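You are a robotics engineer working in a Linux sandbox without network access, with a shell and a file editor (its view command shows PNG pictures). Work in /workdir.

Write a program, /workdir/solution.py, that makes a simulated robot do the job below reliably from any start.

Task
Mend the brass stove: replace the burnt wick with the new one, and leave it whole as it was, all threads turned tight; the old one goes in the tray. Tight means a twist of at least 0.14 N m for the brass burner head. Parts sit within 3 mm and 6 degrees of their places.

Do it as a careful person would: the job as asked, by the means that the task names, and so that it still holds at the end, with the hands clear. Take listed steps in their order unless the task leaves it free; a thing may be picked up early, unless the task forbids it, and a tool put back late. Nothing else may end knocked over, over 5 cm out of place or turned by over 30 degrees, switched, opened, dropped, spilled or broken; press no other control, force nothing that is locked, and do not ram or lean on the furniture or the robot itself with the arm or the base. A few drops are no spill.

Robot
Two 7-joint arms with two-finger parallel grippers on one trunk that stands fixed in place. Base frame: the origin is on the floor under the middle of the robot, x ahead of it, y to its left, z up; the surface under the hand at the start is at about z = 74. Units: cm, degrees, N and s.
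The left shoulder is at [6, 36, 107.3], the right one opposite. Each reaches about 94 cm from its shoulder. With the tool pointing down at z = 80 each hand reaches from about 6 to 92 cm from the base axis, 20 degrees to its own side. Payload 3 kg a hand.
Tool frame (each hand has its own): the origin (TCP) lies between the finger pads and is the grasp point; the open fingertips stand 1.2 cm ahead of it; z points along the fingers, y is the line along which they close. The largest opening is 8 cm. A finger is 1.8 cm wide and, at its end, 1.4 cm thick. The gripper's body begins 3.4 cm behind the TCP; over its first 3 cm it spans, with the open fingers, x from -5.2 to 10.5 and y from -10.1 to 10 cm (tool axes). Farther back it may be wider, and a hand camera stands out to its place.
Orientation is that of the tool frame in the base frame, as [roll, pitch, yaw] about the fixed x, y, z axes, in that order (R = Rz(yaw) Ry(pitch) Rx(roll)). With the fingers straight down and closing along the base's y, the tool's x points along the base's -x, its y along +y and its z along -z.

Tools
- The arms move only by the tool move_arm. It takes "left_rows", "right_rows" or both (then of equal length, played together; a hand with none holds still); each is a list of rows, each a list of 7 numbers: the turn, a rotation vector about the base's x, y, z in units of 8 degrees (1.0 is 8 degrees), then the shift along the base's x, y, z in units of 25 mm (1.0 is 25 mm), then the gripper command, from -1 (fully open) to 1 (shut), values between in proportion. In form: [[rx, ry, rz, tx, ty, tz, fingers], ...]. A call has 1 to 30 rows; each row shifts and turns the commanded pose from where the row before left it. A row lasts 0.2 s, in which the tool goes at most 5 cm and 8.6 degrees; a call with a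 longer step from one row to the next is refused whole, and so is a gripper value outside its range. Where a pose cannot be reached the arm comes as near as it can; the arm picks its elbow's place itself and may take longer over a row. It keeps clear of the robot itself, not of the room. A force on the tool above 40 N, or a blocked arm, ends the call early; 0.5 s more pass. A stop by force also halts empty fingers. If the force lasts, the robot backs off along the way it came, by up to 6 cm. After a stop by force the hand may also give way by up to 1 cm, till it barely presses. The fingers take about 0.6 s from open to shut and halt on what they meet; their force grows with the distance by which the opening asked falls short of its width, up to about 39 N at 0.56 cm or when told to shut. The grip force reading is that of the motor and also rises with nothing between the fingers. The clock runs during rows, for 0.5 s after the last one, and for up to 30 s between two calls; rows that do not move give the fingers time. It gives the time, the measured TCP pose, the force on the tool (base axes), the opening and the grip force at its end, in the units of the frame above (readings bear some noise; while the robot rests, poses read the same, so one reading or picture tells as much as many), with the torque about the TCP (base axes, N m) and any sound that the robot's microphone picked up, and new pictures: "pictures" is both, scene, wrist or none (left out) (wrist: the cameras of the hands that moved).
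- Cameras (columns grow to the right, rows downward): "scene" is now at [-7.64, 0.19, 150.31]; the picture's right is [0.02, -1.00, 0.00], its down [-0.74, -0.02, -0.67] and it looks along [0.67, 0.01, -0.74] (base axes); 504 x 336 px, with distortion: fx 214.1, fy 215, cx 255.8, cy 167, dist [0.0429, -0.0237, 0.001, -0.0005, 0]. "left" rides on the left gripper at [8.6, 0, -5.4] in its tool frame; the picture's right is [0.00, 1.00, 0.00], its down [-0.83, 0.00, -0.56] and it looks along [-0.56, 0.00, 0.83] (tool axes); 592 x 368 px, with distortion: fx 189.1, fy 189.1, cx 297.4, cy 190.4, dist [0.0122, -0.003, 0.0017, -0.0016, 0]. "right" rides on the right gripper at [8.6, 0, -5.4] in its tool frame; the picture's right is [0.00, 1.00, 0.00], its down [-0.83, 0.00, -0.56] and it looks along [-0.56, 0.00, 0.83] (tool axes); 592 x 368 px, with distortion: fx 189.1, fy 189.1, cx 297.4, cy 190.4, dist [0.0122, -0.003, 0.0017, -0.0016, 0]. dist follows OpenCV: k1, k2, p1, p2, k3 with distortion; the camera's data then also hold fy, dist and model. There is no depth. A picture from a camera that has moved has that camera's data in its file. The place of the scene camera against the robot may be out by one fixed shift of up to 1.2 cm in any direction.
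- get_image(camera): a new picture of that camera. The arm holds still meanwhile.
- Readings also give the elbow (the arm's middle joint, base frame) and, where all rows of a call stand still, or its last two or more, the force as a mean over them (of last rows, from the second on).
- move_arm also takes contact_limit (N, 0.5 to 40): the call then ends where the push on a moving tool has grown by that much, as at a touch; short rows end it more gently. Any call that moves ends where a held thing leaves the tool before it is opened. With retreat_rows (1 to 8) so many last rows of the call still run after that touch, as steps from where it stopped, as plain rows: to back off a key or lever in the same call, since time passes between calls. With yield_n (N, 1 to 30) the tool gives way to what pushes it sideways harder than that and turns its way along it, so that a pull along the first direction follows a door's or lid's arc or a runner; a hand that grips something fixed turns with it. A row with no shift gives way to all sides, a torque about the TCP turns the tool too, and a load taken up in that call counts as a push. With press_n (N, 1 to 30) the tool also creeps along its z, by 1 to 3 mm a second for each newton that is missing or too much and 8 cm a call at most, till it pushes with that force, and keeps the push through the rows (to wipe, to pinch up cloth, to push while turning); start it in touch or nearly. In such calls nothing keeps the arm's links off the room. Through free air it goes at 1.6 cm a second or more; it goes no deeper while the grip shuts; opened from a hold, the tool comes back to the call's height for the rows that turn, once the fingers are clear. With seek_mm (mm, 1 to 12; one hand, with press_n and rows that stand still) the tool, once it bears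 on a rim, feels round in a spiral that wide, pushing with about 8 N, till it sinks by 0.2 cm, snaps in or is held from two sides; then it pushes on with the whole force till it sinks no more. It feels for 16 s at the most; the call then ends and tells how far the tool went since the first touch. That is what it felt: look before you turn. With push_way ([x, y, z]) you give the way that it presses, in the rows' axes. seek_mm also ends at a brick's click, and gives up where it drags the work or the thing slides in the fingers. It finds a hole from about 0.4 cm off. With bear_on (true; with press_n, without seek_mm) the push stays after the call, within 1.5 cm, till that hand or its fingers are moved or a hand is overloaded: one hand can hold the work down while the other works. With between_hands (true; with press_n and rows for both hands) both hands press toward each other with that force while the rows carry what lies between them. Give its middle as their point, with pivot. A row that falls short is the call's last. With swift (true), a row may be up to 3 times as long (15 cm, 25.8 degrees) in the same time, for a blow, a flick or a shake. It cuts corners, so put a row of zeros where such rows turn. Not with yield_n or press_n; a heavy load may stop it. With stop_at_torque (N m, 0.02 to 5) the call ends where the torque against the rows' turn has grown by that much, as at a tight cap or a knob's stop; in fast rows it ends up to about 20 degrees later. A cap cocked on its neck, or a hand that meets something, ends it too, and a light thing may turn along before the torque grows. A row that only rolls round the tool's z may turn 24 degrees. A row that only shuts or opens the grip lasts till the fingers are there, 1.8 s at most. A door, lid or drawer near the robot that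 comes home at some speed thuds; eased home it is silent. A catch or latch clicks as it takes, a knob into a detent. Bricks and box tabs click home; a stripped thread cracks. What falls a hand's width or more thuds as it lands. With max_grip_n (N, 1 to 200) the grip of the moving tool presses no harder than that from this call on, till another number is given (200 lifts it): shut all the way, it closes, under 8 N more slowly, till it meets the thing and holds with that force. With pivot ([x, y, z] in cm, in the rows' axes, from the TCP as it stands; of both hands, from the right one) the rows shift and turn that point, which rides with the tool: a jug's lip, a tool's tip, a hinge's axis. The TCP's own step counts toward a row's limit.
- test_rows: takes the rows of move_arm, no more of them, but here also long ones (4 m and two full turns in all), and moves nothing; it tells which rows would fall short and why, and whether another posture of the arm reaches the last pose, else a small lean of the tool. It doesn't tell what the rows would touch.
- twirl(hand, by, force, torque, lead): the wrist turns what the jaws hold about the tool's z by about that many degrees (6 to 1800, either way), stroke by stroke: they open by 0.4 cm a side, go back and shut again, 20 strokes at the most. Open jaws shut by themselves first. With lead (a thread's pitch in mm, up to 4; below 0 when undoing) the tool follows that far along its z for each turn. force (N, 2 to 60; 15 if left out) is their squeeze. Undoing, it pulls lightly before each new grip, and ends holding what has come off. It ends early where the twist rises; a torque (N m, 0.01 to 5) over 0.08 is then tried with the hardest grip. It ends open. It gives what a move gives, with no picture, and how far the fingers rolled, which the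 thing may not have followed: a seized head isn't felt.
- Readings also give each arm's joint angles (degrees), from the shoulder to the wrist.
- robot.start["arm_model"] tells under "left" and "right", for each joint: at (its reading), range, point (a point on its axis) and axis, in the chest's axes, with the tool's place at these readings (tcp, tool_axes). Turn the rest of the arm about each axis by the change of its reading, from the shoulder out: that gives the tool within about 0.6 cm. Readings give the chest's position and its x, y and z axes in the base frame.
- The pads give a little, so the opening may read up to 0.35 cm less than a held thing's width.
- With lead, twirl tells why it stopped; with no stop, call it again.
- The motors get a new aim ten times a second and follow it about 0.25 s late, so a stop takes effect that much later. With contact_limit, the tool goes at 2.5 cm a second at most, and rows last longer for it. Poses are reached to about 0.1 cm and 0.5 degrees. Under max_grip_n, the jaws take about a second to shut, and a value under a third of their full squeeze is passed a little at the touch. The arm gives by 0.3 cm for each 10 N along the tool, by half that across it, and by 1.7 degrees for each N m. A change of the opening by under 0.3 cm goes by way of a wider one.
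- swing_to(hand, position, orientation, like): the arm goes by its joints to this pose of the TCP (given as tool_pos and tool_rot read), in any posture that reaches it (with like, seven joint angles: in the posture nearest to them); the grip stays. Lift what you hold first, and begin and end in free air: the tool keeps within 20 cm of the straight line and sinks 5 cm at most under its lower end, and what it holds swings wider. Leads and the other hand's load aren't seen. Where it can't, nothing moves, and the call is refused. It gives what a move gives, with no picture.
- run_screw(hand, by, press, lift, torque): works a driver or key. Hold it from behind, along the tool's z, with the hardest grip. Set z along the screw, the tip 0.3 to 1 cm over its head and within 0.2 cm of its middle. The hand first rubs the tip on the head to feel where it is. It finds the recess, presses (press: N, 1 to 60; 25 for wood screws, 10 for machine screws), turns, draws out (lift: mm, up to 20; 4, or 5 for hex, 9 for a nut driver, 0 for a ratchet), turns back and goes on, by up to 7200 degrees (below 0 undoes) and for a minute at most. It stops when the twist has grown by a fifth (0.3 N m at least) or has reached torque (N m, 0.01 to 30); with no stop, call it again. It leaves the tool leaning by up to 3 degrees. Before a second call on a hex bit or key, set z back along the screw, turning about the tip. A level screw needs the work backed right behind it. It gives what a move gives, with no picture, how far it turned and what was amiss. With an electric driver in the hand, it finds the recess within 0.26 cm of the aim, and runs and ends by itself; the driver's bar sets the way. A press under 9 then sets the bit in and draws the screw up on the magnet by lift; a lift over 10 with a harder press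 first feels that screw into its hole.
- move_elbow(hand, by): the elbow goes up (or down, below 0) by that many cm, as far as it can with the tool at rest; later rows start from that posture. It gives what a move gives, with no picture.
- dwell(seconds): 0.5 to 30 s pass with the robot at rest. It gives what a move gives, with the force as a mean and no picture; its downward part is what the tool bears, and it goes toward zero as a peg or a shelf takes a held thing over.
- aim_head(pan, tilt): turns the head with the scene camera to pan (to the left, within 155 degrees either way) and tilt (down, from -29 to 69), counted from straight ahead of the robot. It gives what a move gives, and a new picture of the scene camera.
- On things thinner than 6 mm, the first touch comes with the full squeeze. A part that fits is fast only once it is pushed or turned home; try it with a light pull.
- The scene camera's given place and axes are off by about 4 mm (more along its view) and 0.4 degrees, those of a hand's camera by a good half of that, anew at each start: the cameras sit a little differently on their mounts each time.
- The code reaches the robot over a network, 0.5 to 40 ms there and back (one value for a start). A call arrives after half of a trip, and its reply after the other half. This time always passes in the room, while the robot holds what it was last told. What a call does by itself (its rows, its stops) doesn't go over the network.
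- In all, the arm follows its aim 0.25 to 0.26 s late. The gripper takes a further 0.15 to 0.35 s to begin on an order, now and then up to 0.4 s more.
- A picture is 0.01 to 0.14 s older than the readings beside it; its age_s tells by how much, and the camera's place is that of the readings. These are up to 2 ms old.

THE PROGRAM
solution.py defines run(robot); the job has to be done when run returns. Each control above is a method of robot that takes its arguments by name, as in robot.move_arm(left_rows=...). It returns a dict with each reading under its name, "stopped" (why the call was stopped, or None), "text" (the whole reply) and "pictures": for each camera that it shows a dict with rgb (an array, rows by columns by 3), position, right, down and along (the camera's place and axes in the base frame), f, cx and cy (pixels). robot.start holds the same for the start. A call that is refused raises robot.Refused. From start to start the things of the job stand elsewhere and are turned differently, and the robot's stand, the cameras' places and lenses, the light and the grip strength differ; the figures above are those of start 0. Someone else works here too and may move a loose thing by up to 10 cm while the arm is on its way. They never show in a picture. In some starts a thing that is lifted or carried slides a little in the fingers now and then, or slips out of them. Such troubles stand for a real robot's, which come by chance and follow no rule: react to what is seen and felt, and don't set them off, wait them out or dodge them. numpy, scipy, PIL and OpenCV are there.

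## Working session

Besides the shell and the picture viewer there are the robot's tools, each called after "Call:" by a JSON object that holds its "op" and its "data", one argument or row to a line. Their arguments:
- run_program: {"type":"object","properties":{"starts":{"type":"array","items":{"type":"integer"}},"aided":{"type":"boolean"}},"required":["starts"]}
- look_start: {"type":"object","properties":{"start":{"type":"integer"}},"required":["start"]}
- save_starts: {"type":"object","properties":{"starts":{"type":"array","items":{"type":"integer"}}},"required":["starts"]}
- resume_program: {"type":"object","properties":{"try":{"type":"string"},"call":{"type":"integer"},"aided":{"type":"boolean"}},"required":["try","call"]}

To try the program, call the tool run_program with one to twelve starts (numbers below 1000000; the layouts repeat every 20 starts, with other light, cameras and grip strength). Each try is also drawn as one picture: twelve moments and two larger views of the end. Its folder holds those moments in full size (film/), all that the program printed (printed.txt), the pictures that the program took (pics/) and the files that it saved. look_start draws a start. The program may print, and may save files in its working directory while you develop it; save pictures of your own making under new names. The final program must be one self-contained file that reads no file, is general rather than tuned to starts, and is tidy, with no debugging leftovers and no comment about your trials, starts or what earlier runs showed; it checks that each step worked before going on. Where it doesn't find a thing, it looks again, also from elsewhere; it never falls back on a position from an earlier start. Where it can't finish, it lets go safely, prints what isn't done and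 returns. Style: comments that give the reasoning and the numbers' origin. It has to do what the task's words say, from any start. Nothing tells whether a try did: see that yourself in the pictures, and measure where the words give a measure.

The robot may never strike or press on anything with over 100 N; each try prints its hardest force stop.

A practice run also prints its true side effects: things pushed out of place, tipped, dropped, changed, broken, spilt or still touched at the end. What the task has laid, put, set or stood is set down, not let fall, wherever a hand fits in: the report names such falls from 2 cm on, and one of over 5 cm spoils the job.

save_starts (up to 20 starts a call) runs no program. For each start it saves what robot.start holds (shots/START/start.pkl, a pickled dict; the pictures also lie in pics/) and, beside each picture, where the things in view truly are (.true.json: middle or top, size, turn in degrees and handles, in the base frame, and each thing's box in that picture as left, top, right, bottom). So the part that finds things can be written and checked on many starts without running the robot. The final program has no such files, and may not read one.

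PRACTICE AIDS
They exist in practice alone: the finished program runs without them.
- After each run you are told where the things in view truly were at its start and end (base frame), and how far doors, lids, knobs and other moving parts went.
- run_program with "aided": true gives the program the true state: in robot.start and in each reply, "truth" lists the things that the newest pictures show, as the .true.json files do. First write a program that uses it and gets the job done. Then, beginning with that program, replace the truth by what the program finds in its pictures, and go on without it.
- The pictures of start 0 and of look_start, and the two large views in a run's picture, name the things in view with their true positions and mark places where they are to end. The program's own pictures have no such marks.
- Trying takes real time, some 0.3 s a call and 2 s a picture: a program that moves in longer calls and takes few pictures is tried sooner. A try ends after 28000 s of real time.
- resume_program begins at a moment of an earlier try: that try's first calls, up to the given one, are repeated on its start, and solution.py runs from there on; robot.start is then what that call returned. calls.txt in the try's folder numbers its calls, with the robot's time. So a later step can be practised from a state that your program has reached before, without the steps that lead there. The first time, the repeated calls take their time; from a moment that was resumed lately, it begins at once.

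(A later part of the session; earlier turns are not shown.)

```bash
cd /workdir; cat src/d_hand.py src/e_bench.py
```

```text
# ---------------------------------------------------------------- the hands

class Mishap(Exception):
    """A step went wrong in a way that looking again and retrying may mend."""


class OutOfReach(Mishap):
    """The arm fell short on its way."""


class Stuck(Exception):
    """The job cannot go on."""


DOWN = frame(turn=(0, 180, 0))
LEANS = (-48, 26)  # past these the housing would meet the table before the fingertips do
# From the arm's model: the wrist lies 20.7 behind the TCP and 8.8 off the tool's axis, and at
# most 71.9 from the shoulder; one centimetre is kept in hand.
RIGHT_SHOULDER, WRIST_BACK, WRIST_ASIDE, ARM = np.array([6, -36, 107.3]), 20.7, 8.8, 71


def stance(at, yaw=0.0, lean=0.0):
    """A tool pose as six numbers: place, yaw, and the tilt from straight down about the yawed x, y.

    At yaw 0 the camera is on the robot's side; a positive lean lowers that side.
    """
    return np.array([*at, wrap(yaw - 50) + 50, 0, -lean], float)


def pose_of(stance_):
    return frame(stance_[:3], stance_[3] * Z) @ frame(turn=(*stance_[4:], 0)) @ DOWN


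def stance_of(pose):
    _, _, z, w = Rotation.from_matrix((pose @ DOWN)[:3, :3]).as_quat()
    result = stance(pose[:3, 3], np.degrees(2 * np.arctan2(z, w)))
    result[4:] = turn_of(frame(turn=-result[3] * Z) @ pose @ DOWN)[:2]
    return result


def above(stance_, height):
    return stance_ + [0, 0, height, 0, 0, 0]


def behind(stance_, distance):
    """The stance drawn back along the fingers."""
    return stance_ - [*distance * pose_of(stance_)[:3, 2], 0, 0, 0]


class Hand:
    def __init__(self, robot, side):
        self.robot, self.side, self.reply = robot, side, robot.start
        self.mirror = 1 if side == "right" else -1  # the left arm is the right one's mirror image
        self.shoulder = RIGHT_SHOULDER * [1, self.mirror, 1]
        self.home = stance((42, -46 * self.mirror, 112))
        self.first_joints = self.reading("joint angles")
        self.aim, self.gap = stance_of(self.pose), 8.0
        self.mount, self.mat_tint, self.calibrated = np.eye(4), None, False
        self.load = self.grasp = self.width = None  # the part held, its pose in the tool frame, the opening on it
        self.lifted_along = Z  # the way down in the tool frame when it was picked up
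        self.askew = False  # the pads met it at a slant, so it may have turned between them

    def reading(self, name):
        return np.array(self.reply[f"{self.side}_{name}"], float)

    @property
    def pose(self):
        pose = frame(self.reading("tool_pos"))
        pose[:3, :3] = Rotation.from_euler("xyz", self.reading("tool_rot"), degrees=True).as_matrix()
        return pose

    @property
    def opening(self):
        return float(self.reading("opening"))

    def sync(self):
        """Counts the next move from where the tool is, so that it makes up for what the last one missed."""
        self.aim = stance_of(self.pose)

    def trim(self):
        """Makes up for half of the miss only: the joints move in jumps of 1 mm, and the rest is chance."""
        self.aim[:3] += 0.5 * (self.pose[:3, 3] - self.aim[:3])

    def bringing(self, pose):
        """The stance that puts the held part in that pose."""
        return stance_of(pose @ inverse(self.grasp))

    def rows(self, path, pace, spin):
        stances = [self.aim]
        for goal in path:
            change = goal - stances[-1]
            count = int(max(np.linalg.norm(change[:3]) / pace, np.abs(change[3:]).sum() / spin) - 1e-6) + 1
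            stances += list(np.linspace(stances[-1], goal, count + 1)[1:])
        return [[*map(float, np.r_[turn_of(pose_of(b) @ inverse(pose_of(a))) / 8, (b - a)[:3] / 2.5]),
                 float(np.clip(1 - self.gap / 4, -1, 1))] for a, b in zip(stances, stances[1:])]

    def yaws(self, place):
        """The yaws that the last joint's range (-209 to 119) gives there, with 9 degrees to spare."""
        ends = heading(place[:3] - self.shoulder) + self.mirror * np.array([-110, 200])
        return np.clip(sorted(ends), -120, 200)  # well clear of where `stance` wraps round

    def overstretch(self, stance_):
        tool = pose_of(stance_)
        x, y, z = carry(inverse(tool), self.shoulder)
        return np.hypot(np.hypot(x, y) - WRIST_ASIDE, z + WRIST_BACK) - ARM

    def drawn_in(self, stance_):
        """The stance, moved towards the shoulder as far as the arm's length demands."""
        return stance_ + [*1.1 * max(0, self.overstretch(stance_)) * level(heading(self.shoulder - stance_[:3])), 0, 0, 0]

    def may_reach(self, goal):
        low, high = self.yaws(goal)
        return low <= goal[3] <= high and self.overstretch(goal) < 0.2

    def reaches(self, goal):
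        if not self.may_reach(goal):
            return False
        path = [*map(self.drawn_in, np.linspace(self.aim, goal, 8)[1:-1]), goal]
        return "every row is in reach" in self.robot.test_rows(**{f"{self.side}_rows": self.rows(path, 30, 45)})["text"]

    def swing_home(self):
        """From home, brings the joints back to the posture nearest to their first one."""
        self.reply = self.robot.swing_to(hand=self.side, position=self.home[:3].tolist(), orientation=[180, 0, 180],
                                         like=self.first_joints.tolist())
        self.sync()

    def move(self, path=(), gap=None, pace=3.0, spin=8.0, look=False, **limits):
        """Runs through the stances, `pace` cm and `spin` degrees a row; False if a limit ended it."""
        self.gap = self.gap if gap is None else gap
        path = list(path) or [self.aim]
        rows = self.rows(path + path[-1:] * look, pace, spin)  # a still row lets the picture settle
        while rows:
            part, rows = rows[:30], rows[30:]
            self.reply = self.robot.move_arm(**{f"{self.side}_rows": part}, **limits,
                                             pictures="wrist" if look and not rows else "none")
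            stop = self.reply["stopped"] or ("out of reach" if "out of reach" in self.reply["text"] else "")
            if stop:
                break
        self.aim = stance_of(self.pose) if stop else path[-1].copy()
        if self.load:
            self.load.pose = self.pose @ self.grasp
            if "left the tool" in stop or self.opening < 0.6 * self.width:
                self.load.lose()
                self.load = None
                raise Mishap("it slipped out of the fingers")
        if stop and "asked" not in stop and not ("force" in stop and "contact_limit" in limits):
            raise (OutOfReach if "reach" in stop else Mishap)(stop)
        return not stop

    def view(self):
        """The picture that came with the last move."""
        view = View(self.reply["pictures"][self.side], self)
        if self.mat_tint is None:
            # The first picture is taken from high up, and the mat is the greenest large area in it.
            pixels = view.project(grid(1, 18, 45) + [64, -8, TABLE])
            tints = sample(view.tint, pixels[sample(view.open, pixels) > 0.9])
            mat = tints[:, 0] <= np.percentile(tints[:, 0], 30)
            for _ in range(4):
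                self.mat_tint = np.median(tints[mat], 0)
                mat = np.abs(tints - self.mat_tint)[:, :2].max(1) < COLOURS["mat"][0][1]
        return view

    def look(self):
        self.move(look=True)
        return self.view()

    def close_on(self, part, width):
        """Shuts the fingers and works out how the part now lies between them."""
        self.askew = 0.2 < abs(self.pose[:3, 1] @ part.pose[:3, 2]) < 0.97
        self.move(gap=0, max_grip_n=15 if self.askew else part.squeeze)  # a hard squeeze might shoot it out
        self.move()
        play = min(0.45, 0.6 * width)
        if not (0.8 if self.askew else width - play) < self.opening < width + play:
            opening = self.opening
            self.move(gap=min(8, max(width, opening) + 1.7))
            raise Mishap(f"the fingers closed to {opening:.1f} cm where {width:.1f} was expected")
        self.load, self.width, self.lifted_along = part, self.opening, -self.pose[2, :3]
        self.grasp = inverse(self.pose) @ part.pose if self.askew else squared(part, self.pose)

    def let_go(self):
        self.load = None
        self.move(gap=min(8, self.opening + 1.7))
        self.sync()


def squared(part, tool):
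    """The part's pose in the tool frame once the pads have centred it and turned it square to them.

    Its spin is counted so that its y lies along the tool's: all parts but the pot rest are round,
    and that is held by the spoke or leg along its x, one way round or the other.
    """
    local = inverse(tool) @ part.pose
    axis = local[:3, 2]
    if abs(axis[1]) > 0.7:  # held by its ends
        turn, centre = frame(turn=(-90 * np.sign(axis[1]), 0, 0)), part.shape.middle
    else:
        turn, centre = frame(turn=(0, np.degrees(np.arctan2(axis[0], axis[2])), 0)), part.waist
    if part.shape is REST and abs(wrap(heading((inverse(turn) @ local)[:3, 0]), 120)) > 30:
        turn = turn @ frame(turn=180 * Z)
    return frame(carry(local, centre) * [1, 0, 1]) @ turn @ frame(-centre)


# ---------------------------------------------------------------- the bench

MARGIN = 2.0  # kept all round on the way; covers the arm's rounding of corners and a part's sliding
HOVER = 4.5  # behind a grip: the fingertips are clear, and the part is in the middle of the picture
CELL = 0.5  # of the table's map
GRIP_LEANS = (0, 7, 13, 20, LEANS[1], -15, -30, LEANS[0])


def disc(diameter):
    return cv2.getStructuringElement(cv2.MORPH_ELLIPSE, (round(diameter / CELL) | 1,) * 2)


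def landing(part, grasp):
    """The lean that sets a part so held down as near to upright as it will lie: (cost, lean).

    A part let go within 20 degrees of a tilt that it rests at rocks over to that tilt.
    """
    leans = np.arange(-72, 73) if part.shape is REST else np.arange(LEANS[0], LEANS[1] + 1)  # that is held high up
    x, _, z = grasp[:3, 2]
    tilts = np.degrees(np.arccos(np.clip(-x * np.sin(np.radians(leans)) - z * np.cos(np.radians(leans)), -1, 1)))
    off = np.abs(tilts[:, None] - part.rests)
    costs = (np.where(off < 20, part.rests, 200) + off).min(1) + 0.01 * np.abs(leans)
    return costs.min(), leans[costs.argmin()]


def round_grips(part, by_ends):
    """Grips on a round part, with the fingers closing level: the plain one first, then at its waist."""
    axis, tilt = part.pose[:3, 2], tilt_of(part.pose)
    for yaw in heading(axis) + np.array([0, 180]) if 12 < tilt < 168 else range(0, 360, 15):
        square = np.degrees(np.arctan2(-axis @ level(yaw), axis[2]))  # the lean along the part's axis
        if LEANS[0] <= square <= LEANS[1]:
            yield 0, stance(carry(part.pose, part.hold), yaw, square), part.width
        for lean, up in itertools.product(GRIP_LEANS, (0, 0.25, 0.5, 0.75, 1)):
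            cost = 3 * up + 0.05 * abs(lean)
            yield 15 + cost, stance(carry(part.pose, part.waist) + up * Z, yaw, lean), part.width
            if by_ends and abs(tilt - 90) < 12 and up < 0.6:  # to get it out of a corner
                yield 40 + cost, stance(part.middle + up * Z, yaw + 90, lean), np.ptp(part.shape.cloud[:, 2])


def askew_grips(part):
    """Grips at any yaw, just good enough to fetch a lying part out from beside the tank."""
    for yaw in range(0, 360, 15):
        across = level(yaw + 90)
        spread = (part.cloud - part.middle) @ across
        middle = part.middle + across * (spread.max() + spread.min()) / 2
        for lean, up in itertools.product(GRIP_LEANS, (0, 0.3, 0.6)):
            yield 3 * up + 2 * np.ptp(spread) + 0.02 * abs(lean), stance(middle + up * Z, yaw, lean), np.ptp(spread)


def rest_grips(rest):
    holds = [(rest.hold, 0, rest.width, 0)] + [(*hold, flip) for hold in FALLEN_REST_HOLDS for flip in (0, 180)]
    for third, (place, angle, width, flip) in itertools.product(THIRDS, holds):
        goal = stance_of(rest.pose @ third @ frame(place, angle * Y) @ frame(turn=flip * Z) @ DOWN)
        if np.hypot(*goal[4:]) < 50:
            yield 15 * (angle > 0) + 0.1 * angle, goal, width


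class Bench:
    """What is known of the table and its things, and the planning of moves among them."""

    def __init__(self):
        self.mat = TABLE
        self.parts = make_parts()
        self.rest, self.outer, self.inner, self.head, self.burnt, self.fresh = self.parts
        self.fresh.lose()
        self.tight = True
        self.tank = Body(TANK, None, ("brass", "rust"))
        self.board = Body(BOARD, None, ("wood",))
        self.tray = Body(TRAY, None, ("red",))
        self.cells = self.bare = self.room = self.table = None
        self.clutter = np.zeros((0, 3))
        self.snags = np.zeros((0, 3))  # where something unseen was felt

    @property
    def axis(self):
        return self.tank.pose[:3, 3]

    def put_stove(self, pose):
        for body in (self.tank, *[part for part in self.parts if part.seated]):
            body.pose, body.lost = pose, False

    def bodies(self, *but):
        return [body for body in (self.tank, self.tray, *self.parts) if body.pose is not None and body not in but]

    def around(self, place, *but):
        """The bodies near enough to hide something at that place."""
        return [body for body in self.bodies(*but) if apart(body.middle, place) < body.shape.radius + 12]

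    def lookalikes(self, part):
        return [body for body in self.bodies(part) if set(body.colours) & set(part.colours)]

    def ground(self, points):
        """The height of the table, the board or the tray's floor under these points."""
        heights = np.full(len(points), self.mat)
        for body, top in ((self.board, BOARD_HEIGHT), (self.tray, TRAY_FLOOR)):
            heights[body.distance(points * [1, 1, 0] + (self.mat + top / 2) * Z) < 0] = self.mat + top
        return heights

    def settled(self, part, pose):
        """That pose of the part, tipped to the nearest tilt it rests at, with its foot on the surface."""
        middle, tilt = carry(pose, part.shape.middle), tilt_of(pose)
        tip = min(np.subtract(part.rests, tilt), key=abs)
        body = Body(part.shape, about(middle, tip * level(heading(pose[:3, 2]) + 90)) @ pose)
        return frame((self.ground(middle[None])[0] - body.foot) * Z) @ body.pose

    def in_tray(self, part):
        return abs(self.ground(part.middle[None])[0] - self.mat - TRAY_FLOOR) < 0.01

    def off_stove(self, part):
        return apart(part.middle, self.axis) > 7.5 and not part.seated

    def in_the_way(self, part):
        """The pot rest is tall enough to meet the gripper's housing (14.6 round the TCP) at the burner."""
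        return not self.off_stove(part) or part is self.rest and apart(part.middle, self.axis) < 25

    def loose_besides(self, part):
        return [other for other in self.parts if other is not part and not other.seated and not self.in_tray(other)]

    def neighbour(self, part):
        """A loose part near enough to keep the fingers from that one or, like the pot rest, the housing."""
        return next((other for other in self.loose_besides(part)
                     if apart(other.cloud, part.middle).min() < (13 if other is self.rest else 4.5)), None)

    def in_place(self, part):
        """Whether it sits where it belongs, with a margin on the task's 3 mm and 6 degrees."""
        miss = part.middle - carry(self.tank.pose, part.shape.middle)
        if part is self.head and not self.tight:
            miss[2] -= np.clip(miss[2], 0, THREAD)
        return np.linalg.norm(miss) < 0.25 and tilt_of(part.pose) < 5

    # ------------------------------------------------------------ the map

    def chart(self, views):
        """Lays a map round the stove and finds the board, the tray and the bare mat on it."""
        self.cells = (grid(CELL, 40, 70) + [self.axis[0] + 10, self.axis[1] - 10, self.mat]).reshape(161, 281, 3)
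        self.bare = np.zeros(self.cells.shape[:2], np.uint8)
        self.find_box(self.board, views, self.mat + BOARD_HEIGHT, self.mat + BOARD_HEIGHT)
        self.note_mat(views)
        self.find_tray(views)

    def note_mat(self, views):
        """Where any one view sees the mat, nothing unknown stands on it."""
        self.bare |= votes(views, self.cells.reshape(-1, 3), ("mat",))[0].reshape(self.bare.shape) > 0.5
        bare = cv2.morphologyEx(cv2.morphologyEx(self.bare, cv2.MORPH_CLOSE, disc(1)), cv2.MORPH_OPEN, disc(2))
        self.room = CELL * cv2.distanceTransform(np.pad(bare, 1), cv2.DIST_L2, 5)[1:-1, 1:-1]
        # Anything broad behind the board, or not seen, is taken to rise like the leaflet there:
        # 27 high, leaning back by 24 degrees or more.
        beyond = self.cells[..., 0] > self.board.cloud[:, 0].max() + 1
        clutter = cv2.morphologyEx((1 - bare) * beyond, cv2.MORPH_OPEN, disc(5))
        rim = self.cells[clutter > cv2.erode(clutter, disc(1))][::2]
        self.clutter = (rim[:, None] + np.arange(1, 28, 2)[:, None] * [0.45, 0, 1]).reshape(-1, 3)
        table = cv2.fillConvexPoly(0 * bare, cv2.convexHull(cv2.findNonZero(bare)), 1)
        self.table = cv2.erode(table * (1 - clutter), disc(2)) > 0

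    def find_tray(self, views):
        self.find_box(self.tray, views, self.mat + 2.2, self.mat)

    def find_box(self, body, views, rim, height):
        """Places the board or the tray on the largest patch of its colour at its rim's height."""
        cells = self.cells.reshape(-1, 3) + (rim - self.mat) * Z
        hits, seen = votes(views, cells, body.colours, [self.tank])
        under_stove = (apart(cells, self.axis) < 9) & (body is self.board)
        mask = np.uint8((hits > np.maximum(0.5, 0.45 * seen)) | under_stove).reshape(self.cells.shape[:2])
        count, labels, stats, _ = cv2.connectedComponentsWithStats(cv2.morphologyEx(mask, cv2.MORPH_OPEN, disc(2)))
        if count > 1:
            patch = self.cells[labels == 1 + stats[1:, cv2.CC_STAT_AREA].argmax()]
            middle, sides, angle = cv2.minAreaRect(np.float32(patch[:, :2]))
            if np.allclose(sorted(sides), np.ptp(body.shape.cloud, axis=0)[:2], rtol=0.25):
                body.pose = frame((*middle, height), wrap(angle + 90 * (sides[0] > sides[1]), 180) * Z)
                fit(body, views, [0.5, 0.5, 0, 0, 0, 3], [self.tank])
                body.lost = False
                return
        raise Mishap(f"no {body.colours[0]} thing of the right size is in view")

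    def hiding_places(self):
        """Where a loose part's middle can be: just over the table, the board or the tank."""
        flat = self.cells[self.table]
        flat = flat[apart(np.abs(flat), np.abs(RIGHT_SHOULDER)) < 88]  # as far as a leaning hand gets
        flat[:, 2] = self.ground(flat) + 1.1
        high = grid(CELL, 7, 7, 5) + self.axis + 9.5 * Z
        gap = self.tank.distance(high)
        return np.r_[flat[self.tank.distance(flat) > 0.5], high[(gap > 0.4) & ((gap < 1.5) | (apart(high, self.axis) < 2))]]

    # ------------------------------------------------------------ keeping clear

    def obstacles(self, *but):
        return np.concatenate([self.clutter, self.snags, *[body.cloud for body in self.bodies(*but)]])

    def clearances(self, hand, stance_, opening, obstacles, loaded=True):
        """How far the gripper and its load are from the surfaces, and from the things on them."""
        tool = pose_of(stance_)
        moving = [Body(gripper(round(opening, 1), True), tool)]
        if hand.load and loaded:
            moving.append(Body(hand.load.shape, tool @ hand.grasp))
        points = np.concatenate([body.cloud for body in moving])
        surface = points[:, 2].min() - self.mat
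        if self.board.pose is not None:
            surface = min(surface, self.board.distance(points).min())
        return surface, min(body.distance(obstacles).min(initial=99) for body in moving)

    def lifted(self, hand, stance_, opening, obstacles):
        """The stance raised until it is clear, also of any stray small part, and kept within reach."""
        while stance_[2] < self.mat + 45:
            stance_ = hand.drawn_in(stance_)
            surface, things = self.clearances(hand, stance_, opening, obstacles)
            lack = MARGIN - min(surface - 2, things)
            if lack <= 0:
                break
            stance_[2] += max(lack, 0.4)
        return stance_

    def route(self, hand, goals, opening):
        """Straight up, across in plan no higher than needed (so a slip falls little), straight down."""
        line = [hand.aim]
        for goal in goals:
            count = int(max(apart(goal, line[-1]) / 2.8, np.abs(goal - line[-1])[3:].sum() / 8)) + 1
            line += list(np.linspace(line[-1], goal, count + 1)[1:])
        obstacles = self.obstacles(hand.load)
        line = np.array([self.lifted(hand, stance_, opening, obstacles) for stance_ in line])
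        heights = np.max([line[:, 2], np.r_[line[1:, 2], 0], np.r_[0, line[:-1, 2]]], 0)
        line[:, 2] = np.minimum(np.maximum.accumulate(heights), np.maximum.accumulate(heights[::-1])[::-1])
        return [*line, goals[-1]]

    def can_lower(self, hand, goal, opening, obstacles, margin):
        """Whether the open gripper can come down to that stance, at last along its fingers, within reach."""
        if not (hand.may_reach(goal) and hand.may_reach(behind(goal, HOVER))):
            return False
        for way in (0, 1, 2.5, HOVER, 7, 10, 14):
            stance_ = above(behind(goal, min(way, HOVER)), max(0, way - HOVER))
            surface, things = self.clearances(hand, stance_, opening, obstacles, loaded=False)
            if surface < 0.1 or things < margin:
                return False
        return hand.reaches(goal)

    def can_seat(self, hand, goal):
        """Whether the part, as it lies in the fingers, can be put on the stove with the tool there."""
        fingers = Body(gripper(round(hand.opening, 1), True), pose_of(goal))
        upright = np.abs(goal[4:]).max() < (5 if hand.load is self.head else 20)  # the head has to be turned
        return upright and fingers.distance(self.obstacles(hand.load)).min() > -0.15 and hand.reaches(goal)

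    def doorway(self, stance_):
        """The pot rest need not clear the burner: along one leg's heading, the others pass beside it."""
        way = wrap(heading(self.tank.pose[:3, 0]) + 90, 120) - 90
        return stance_ + [*12 * level(way), 0, 0, 0]

    # ------------------------------------------------------------ grips and places

    def grips(self, part, askew=False):
        """Ways to take the part, as (cost, stance, width), counting how well it can then be set down.

        A lean at the grip and the opposite one at setting down turn a fallen part upright.
        """
        if askew:
            return [] if part is self.rest else list(askew_grips(part))
        ways = rest_grips(part) if part is self.rest else round_grips(part, part in (self.outer, self.inner))
        return [(cost + landing(part, squared(part, pose_of(goal)))[0] + 0.02 * abs(goal[3]), goal, width)
                for cost, goal, width in ways]

    def choose_grip(self, hand, part, askew):
        """The best grip that is clear and in reach, as (stance, width, gap); one that failed comes last."""
        def rank(way):
            return way[0] + 100 * sum(np.all(np.abs(way[1] - failed) < [1, 1, 1, 20, 10, 10])
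                                      for failed in part.failed_grips)

        ways = sorted(self.grips(part, askew), key=rank)
        if part.seated:  # the plain grip is made to fit there
            return next(((goal, width, part.gap) for _, goal, width in ways if hand.reaches(goal)), None)
        obstacles = self.obstacles(part)
        for margin, play in ((0.6, 1.7), (0.1, 1.0)):
            for _, goal, width in ways:
                if self.can_lower(hand, goal, width + play, obstacles, margin):
                    return goal, width, width + play
        return None

    def resting(self, hand, spot, yaw):
        """The stance that lets the held part down on that spot."""
        goal = stance((0, 0, 0), yaw, landing(hand.load, hand.grasp)[1])
        part = Body(hand.load.shape, pose_of(goal) @ hand.grasp)
        fingers = Body(gripper(round(hand.opening, 1), True), pose_of(goal))
        goal[:3] = spot - [*part.middle[:2], min(part.foot, fingers.foot - 0.15)]
        return goal

    def choose_spot(self, hand, near):
        """A place on the bare mat for the held part, as close to `near` as leaves room to work."""
        part = hand.load
        cost = landing(part, hand.grasp)[0]
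        half = np.ptp(part.shape.cloud[:, 0]) / 2
        spots = self.cells[::4, ::4][self.room[::4, ::4] > half + 2.5]
        spots = spots[np.maximum(apart(spots, hand.shoulder), apart(spots, RIGHT_SHOULDER)) < 76]
        for other in self.loose_besides(part) if part is self.rest else ():
            spots = spots[apart(spots, other.middle) > half + 14]
        obstacles = self.obstacles(part)
        # One that is not yet upright must be taken again with the hand leaning, which needs more room.
        room = half + (5 if cost < 20 else 12)
        for spot in spots[np.argsort(apart(spots, near))]:
            if apart(obstacles, spot).min() > room:
                for yaw in (np.clip(hand.aim[3], -45, 135), 0, 90, 45, -45, 135, 180):
                    goal = self.resting(hand, spot, yaw)
                    if (self.can_lower(hand, goal, hand.opening + 1.7, obstacles, 1)
                            and (cost < 20 or self.can_right(hand, goal, obstacles))):
                        return spot, yaw
        raise Stuck(f"there is no room to set the {part.name} down")

    def can_right(self, hand, goal, obstacles):
        """Whether the held part, let go there, can be taken again in a way that rights it further."""
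        part = copy.copy(hand.load)
        part.pose = self.settled(part, pose_of(goal) @ hand.grasp)
        now = landing(part, hand.grasp)[0]
        return any(landing(part, squared(part, pose_of(grip)))[0] < now - 25
                   and self.can_lower(hand, grip, width + 1.7, obstacles, 0.6) for _, grip, width in self.grips(part))
```

```bash
cd /workdir; cat src/f_watch.py
```

```text
# ---------------------------------------------------------------- finding things

# Camera stations as (yaw, lean, distance). Circling the stove shows how the camera sits on the hand.
ORBIT = ((0, 0, 19), (80, 0, 19), (160, 0, 19), (160, -30, 24), (80, -30, 19), (0, -30, 19), (0, 25, 24))
# Views from above as (x, y from the stove, yaw): the usual round, and a wider one to look again.
ROUNDS = (((0, 14, 0), (0, -8, 90), (0, -8, 170), (5, -48, 130), (0, -36, 0)),
          ((5, -52, 40), (5, -30, 150), (8, -5, -40), (0, 28, 120), (5, 28, 0)))
LEVEL = [0.5, 0.5, 0, 0, 0, 5]  # the freedom of a thing that stands on a level surface
RISING = [0, 0, 0.3, 0, 0, 0]
FREE = [1, 1, 1, 20, 20, 20]
STILL = np.zeros((1, 3))


def attitudes(shape, middle, tilts):
    """Poses with the shape's middle at that point and its axis at these tilts."""
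    return [frame(middle) @ turn @ frame(-shape.middle) for turn in tilted(tilts, 25)]


def open_end_is_down(cap_, views):
    """A cap's outline is the same either way up, but its flat top is smoothly lit and its hollow is not.

    ln(brightness) strays from a plane by under 0.03 over closed ends and by 0.08 or more over open ones.
    """
    spots = grid(cap_.width / 24, 2, 2)
    spots = spots[apart(spots, (0, 0)) < 0.36 * cap_.width]
    plane, heights, evidence = spots + Z, cap_.shape.cloud[:, 2], 0
    for height, sign in ((heights.min(), -1), (heights.max(), 1)):
        end = carry(cap_.pose, spots + height * Z)
        for view in views:
            facing = sign * cap_.pose[:3, 2] @ unit(view.eye - end.mean(0))
            if facing > 0.3 and sample(view.open, view.project(end)).min() > 0.5:
                light = sample(view.tint, view.project(end))[:, 2]
                stray = np.std(light - plane @ np.linalg.lstsq(plane, light, rcond=None)[0])
                evidence += sign * facing * np.clip(np.log(0.05 / stray), -1, 1)
    return evidence >= 0


def turned_over(part):
    return part.pose @ about(part.shape.middle, 180 * X)


class Watch:
    """Moves the hands about the bench and keeps what is known of it up to date."""

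    def __init__(self, robot):
        self.bench = Bench()
        self.right, self.left = Hand(robot, "right"), Hand(robot, "left")
        self.hand = self.left  # the one at work; the other waits at its home
        self.first_views = []

    def travel(self, *goals, gap=None, look=False):
        """Goes round all that is known; the fingers change their opening only once they are clear."""
        hand = self.hand
        path = self.bench.route(hand, goals, max(hand.opening, hand.gap, gap or 0))
        if gap not in (None, hand.gap) and path[0][2] > hand.aim[2] + 0.5:
            hand.move([path.pop(0)])
        hand.move(path, gap, look=look)
        return hand.view() if look else None

    def use(self, hand):
        if hand is not self.hand:
            self.travel(self.hand.home)
            self.hand = hand
            if not hand.calibrated and not self.bench.tank.lost:
                self.measure_stove()

    def unwind(self):
        """An arm that has gone round at the shoulder (joints 1 and 3) soon meets a joint's end."""
        if not self.hand.load and np.abs(self.hand.reading("joint angles")[[0, 2]]).max() > 95:
            with contextlib.suppress(OutOfReach):
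                self.travel(self.hand.home)
            self.hand.swing_home()

    def view_of(self, target, yaw, lean, distance):
        """A picture with the camera aimed at the target, or from as near to there as the arm gets."""
        hand = self.hand
        goal = stance((0, 0, 0), np.clip(yaw, *hand.yaws(target) + [10, -10]), lean)
        goal[:3] = target - carry(pose_of(goal) @ CAMERA, distance * Z)
        self.unwind()
        with contextlib.suppress(OutOfReach):
            for _ in range(12):
                goal = self.bench.lifted(hand, goal, 8, self.bench.obstacles())
                if hand.reaches(goal):
                    return self.travel(goal, gap=8, look=True)
                goal[:3] += 3 * level(heading([56, -20 * hand.mirror] - goal[:2]))  # to where all is easy
        return hand.look()

    def overview(self, stations):
        self.use(self.right)
        return [self.view_of(self.bench.axis + [x, y, 0], yaw, -20, 34) for x, y, yaw in stations]

    def survey(self):
        """Maps the table. A second call adds views from elsewhere."""
        self.first_views += self.overview(ROUNDS[bool(self.first_views)])
        self.bench.chart(self.first_views)

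    def find_tray(self):
        self.bench.find_tray([view for stations in ROUNDS for view in self.overview(stations)])

    # ------------------------------------------------------------ the stove

    def core(self):
        """The tank joined with the parts that sit on it without play, and those parts."""
        bench = self.bench
        parts = [part for part in (bench.burnt, bench.fresh, *[bench.head] * bench.tight) if part.seated]
        return Body(joined(TANK, *[part.shape for part in parts]), bench.tank.pose), parts

    def find_stove(self):
        bench = self.bench
        self.use(self.right)
        shape = joined(TANK, *[part.shape for part in bench.parts if part.seated])
        foot = bench.mat + BOARD_HEIGHT
        places = grid(1, 30, 50) + [60, 0, foot + 4]
        for x, y, yaw in ((58, -8, 0), (50, -30, 0), (50, 15, 0), (55, -8, 90)):
            view = self.view_of(np.array([x, y, foot]), yaw, -10, 43)
            hits, _ = votes([view], places, ("brass",), blur=3)
            for place in peaks(places, hits, 0.25, 3, 10):
                stove = Body(shape, None)
                height = foot if bench.board.lost else bench.ground(place[None])[0]
                poses = [frame((*place[:2], height), turn * Z) for turn in range(0, 360, 15)]
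                if best_fit(stove, poses, [view], grid(0.4, 3.6, 3.6), LEVEL, blur=1.5) > 0.75:
                    bench.put_stove(stove.pose)
                    return self.measure_stove()
        raise Stuck("the stove is nowhere to be seen")

    def orbit(self, stations):
        return [self.view_of(self.bench.axis + 12.5 * Z, yaw * self.hand.mirror, *rest) for yaw, *rest in stations]

    def measure_stove(self):
        bench, hand = self.bench, self.hand
        if hand.mat_tint is None:
            self.view_of(bench.axis, 0, -10, 43)
        bench.tank.lost = True
        views = self.orbit(ORBIT)
        if not hand.calibrated:
            self.calibrate(views)
        self.sight_stove(views, turns=(0, 120, 240))

    def calibrate(self, views):
        """Fits the camera's seat on the hand and the stove's place together."""
        bench = self.bench
        # The pot rest's thin, dark lines make the best mark while it is on.
        mark = Body(REST, bench.tank.pose) if bench.rest.seated else self.core()[0]
        first = not self.right.calibrated  # the table's height is measured once
        sweep(mark, views, grid(0.25, 1, 1, 1.5 * first), blur=1.5)
        for _ in range(2):
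            quality = fit(mark, views, [1, 1, first, 0, 0, 5], with_mount=True)
        if quality < 0.4:
            raise Mishap("the stove's outline does not fit its pictures")
        self.hand.calibrated = True
        bench.mat = mark.pose[2, 3] - BOARD_HEIGHT
        bench.put_stove(mark.pose)

    def sight_stove(self, views, turns=(0,)):
        """Measures the stove again near where it was."""
        bench = self.bench
        core, parts = self.core()
        others = bench.around(bench.axis, bench.tank, *parts)
        poses = [core.pose @ frame(turn=turn * Z) for turn in turns]
        if best_fit(core, poses, views, grid(0.15, 0.9, 0.9), LEVEL, others) < 0.6:
            bench.tank.lost = True
            raise Mishap("the stove is not where it was")
        # What matters most is the burner's axis, so its own edges have the last word.
        burner = Body(joined(BURNER, *[part.shape for part in parts]), core.pose)
        fit(burner, views, [0.05, 0.05, 0, 0, 0, 0], others)
        bench.put_stove(burner.pose)

    # ------------------------------------------------------------ loose parts

    def sight(self, part, views, freedom=LEVEL):
        """Measures a part again near where it was."""
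        shifts = grid(0.15, *1.2 * np.sign(freedom[:3]))
        if best_fit(part, [part.pose], views, shifts, freedom, self.bench.around(part.middle, part)) < part.least:
            part.lose()
            raise Mishap(f"the {part.name} is not where it was")

    def sight_load(self, view):
        """Checks how the held part lies now; between the pads it can only swing, and slide by its weight."""
        hand, part = self.hand, self.hand.load
        tool, others = hand.pose, self.bench.around(part.middle, part)
        pinched = part is self.bench.rest  # a spoke sets it less squarely than a broad side does
        kept, slid = Body(part.shape, None, part.colours), Body(part.shape, None, part.colours)
        score = best_fit(kept, [part.pose], [view], STILL,
                         [0.2, 0.03, 0.02, 1 * pinched, 0.3 + pinched, 1 * pinched], others, axes=tool)
        swings = [about(tool[:3, 3], angle * tool[:3, 1]) @ part.pose for angle in range(-36, 37, 6)]
        downs = unit(np.linspace(-Z, tool[:3, :3] @ hand.lifted_along, 7))  # the hand may have leaned over since
        slides = (np.arange(0, 2.4, 0.1)[:, None, None] * downs).reshape(-1, 3)
        slid_score = best_fit(slid, swings, [view], slides, [0.03, 0.03, 0.2, 1 * pinched, 5, 1 * pinched],
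                              others, axes=tool)
        # One picture tells less than the grip did, so that stands unless it clearly fits worse.
        swing = np.linalg.norm(turn_of(slid.pose @ inverse(part.pose)))
        if slid_score > score + 0.15 and (np.linalg.norm(slid.middle - part.middle) > 0.25 or swing > 5):
            part.pose = slid.pose
        elif pinched:
            part.pose = kept.pose
        hand.grasp = inverse(tool) @ part.pose

    def search(self, part):
        """Goes round the likely places, three times at the most."""
        bench = self.bench
        recognise = self.recognise_rest if part is bench.rest else self.recognise
        for place in (place for _ in range(3) for place in self.likely_places(part)):
            near_left = apart(place, self.right.shoulder) > max(80, apart(place, self.left.shoulder))
            self.use(self.left if near_left else self.right)
            views = self.views_round(part, place, (-30, 50, 130), -15, 12)
            score = recognise(part, views, place)
            if score and part is bench.rest:  # it may have been far out in the pictures
                self.sight(part, views + self.views_round(part, part.middle, (-30, 50, 130), -15, 12), FREE)
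            elif 0 < score < 1.5 * part.least:  # a weak match is tried again from closer and lower down
                views += self.views_round(part, part.middle, (170, 90, 10), 5, 9)
                score = recognise(part, views, part.middle)
            if score:
                if part in (bench.outer, bench.inner):
                    self.tell_ends(part, views)
                part.lost, part.seated = False, bench.in_place(part)
                return
        raise Stuck(f"the {part.name} is not to be found within reach")

    def views_round(self, part, place, yaws, lean, distance):
        views = [self.view_of(place, yaw * self.hand.mirror, lean, distance + 2 * part.shape.radius) for yaw in yaws]
        self.bench.note_mat(views)
        return views

    def likely_places(self, part):
        """Where it was last, what has its colour from above and then from elsewhere, and the burner."""
        bench = self.bench
        on_burner = carry(bench.tank.pose, part.shape.middle)
        if part.pose is None:
            yield from self.coloured_places(part, self.first_views)
        elif apart(part.middle, on_burner) < 3:
            yield on_burner
        else:
            yield part.middle * [1, 1, 0] + (bench.ground(part.middle[None])[0] + 0.6 * part.shape.radius) * Z
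        if part is bench.rest:  # it is recognised from afar, so a row of places along the table will do
            yield from (bench.axis + [0, y, 5] for y in (-50, -25, 25))
        else:
            for stations in ROUNDS:
                yield from self.coloured_places(part, self.overview(stations))
        yield on_burner

    def coloured_places(self, part, views):
        bench = self.bench
        places = bench.hiding_places()
        scores = blobs(views, places, part, bench.lookalikes(part))
        if part is not bench.fresh:  # what lay on the table from the beginning is something else
            scores -= blobs(self.first_views, places, part).clip(0) * (apart(places, bench.axis) > 7.5)
        return peaks(places, scores, 0.05, 3, 3)

    def recognise(self, part, views, place):
        """Fits a small part within 3 cm of that place, however it lies. Returns its score, or 0."""
        bench = self.bench
        others = bench.around(place, part)
        points = place + grid(0.25, 3, 3, 2)
        points = points[points[:, 2] > bench.mat + 0.4]
        scores, on_burner = blobs(views, points, part, bench.lookalikes(part)), apart(place, bench.axis) < 3
        if scores.max() < 0.05 and not on_burner:  # there the stove's own colours are in the way
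            return 0
        middle = points[scores.argmax()]
        free, lying = Body(part.shape, None, part.colours), Body(part.shape, None, part.colours)
        poses = attitudes(part.shape, middle, np.arange(0, 181 if part is bench.head else 91, 22.5))
        score = best_fit(free, poses + [bench.tank.pose] * int(on_burner), views,
                         grid(0.25, 1, 1, 1.25), FREE, others, blur=1.5)
        # Lying at rest on the surface is likelier than any other way, so that may fit a little worse.
        poses = [bench.settled(part, pose) for pose in (free.pose, *attitudes(part.shape, middle, part.rests))]
        lying_score = best_fit(lying, poses, views, grid(0.2, 1.2, 1.2), LEVEL, others, count=8)
        best = lying if lying_score > score - 0.1 else free
        overlap = -min(best.foot - bench.mat, *[other.distance(best.cloud).min() for other in (bench.board, *others)])
        ruled_out = sum(apart(best.middle, end) < 2 for end in part.dead_ends) > 1
        if max(score, lying_score) < part.least or overlap > 0.6 or ruled_out:
            return 0
        part.pose = turned_over(best) if part.shape is WICK and tilt_of(best.pose) > 90 else best.pose
        return max(score, lying_score)

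    def tell_ends(self, cap_, views):
        """Turns the cap's pose over if its ends have been mixed up; one that lies is looked into."""
        if 50 < tilt_of(cap_.pose) < 130:
            yaws = [stance(cap_.middle, heading(cap_.pose[:3, 2]) + turn)[3] for turn in (0, 180)]
            views = [self.view_of(cap_.middle, yaw, 10, 17) for yaw in yaws]
        if not open_end_is_down(cap_, views):
            cap_.pose = turned_over(cap_)

    def recognise_rest(self, rest, views, place):
        """Finds the pot rest's ring (radius 6.5, at a height of 15.4), then on which side its legs are."""
        bench = self.bench
        ring = best_ring(views, (*place[:2], bench.mat + 11.2), 6.5, rest.colours)
        poses = [ring @ frame(turn=flip * X) @ frame(-15.4 * Z, spin * Z) for flip in (0, 180) for spin in range(0, 120, 10)]
        poses = [pose for pose in poses if Body(REST, pose).foot > bench.mat - 3] + [bench.tank.pose]
        trial, others = Body(REST, None, rest.colours), bench.around(ring[:3, 3], rest)
        score = best_fit(trial, poses, views, grid(0.35, 0.7, 0.7, 0.7), FREE, others, blur=2)
        if score < rest.least:
            return 0
        rest.pose = trial.pose
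        return score
```

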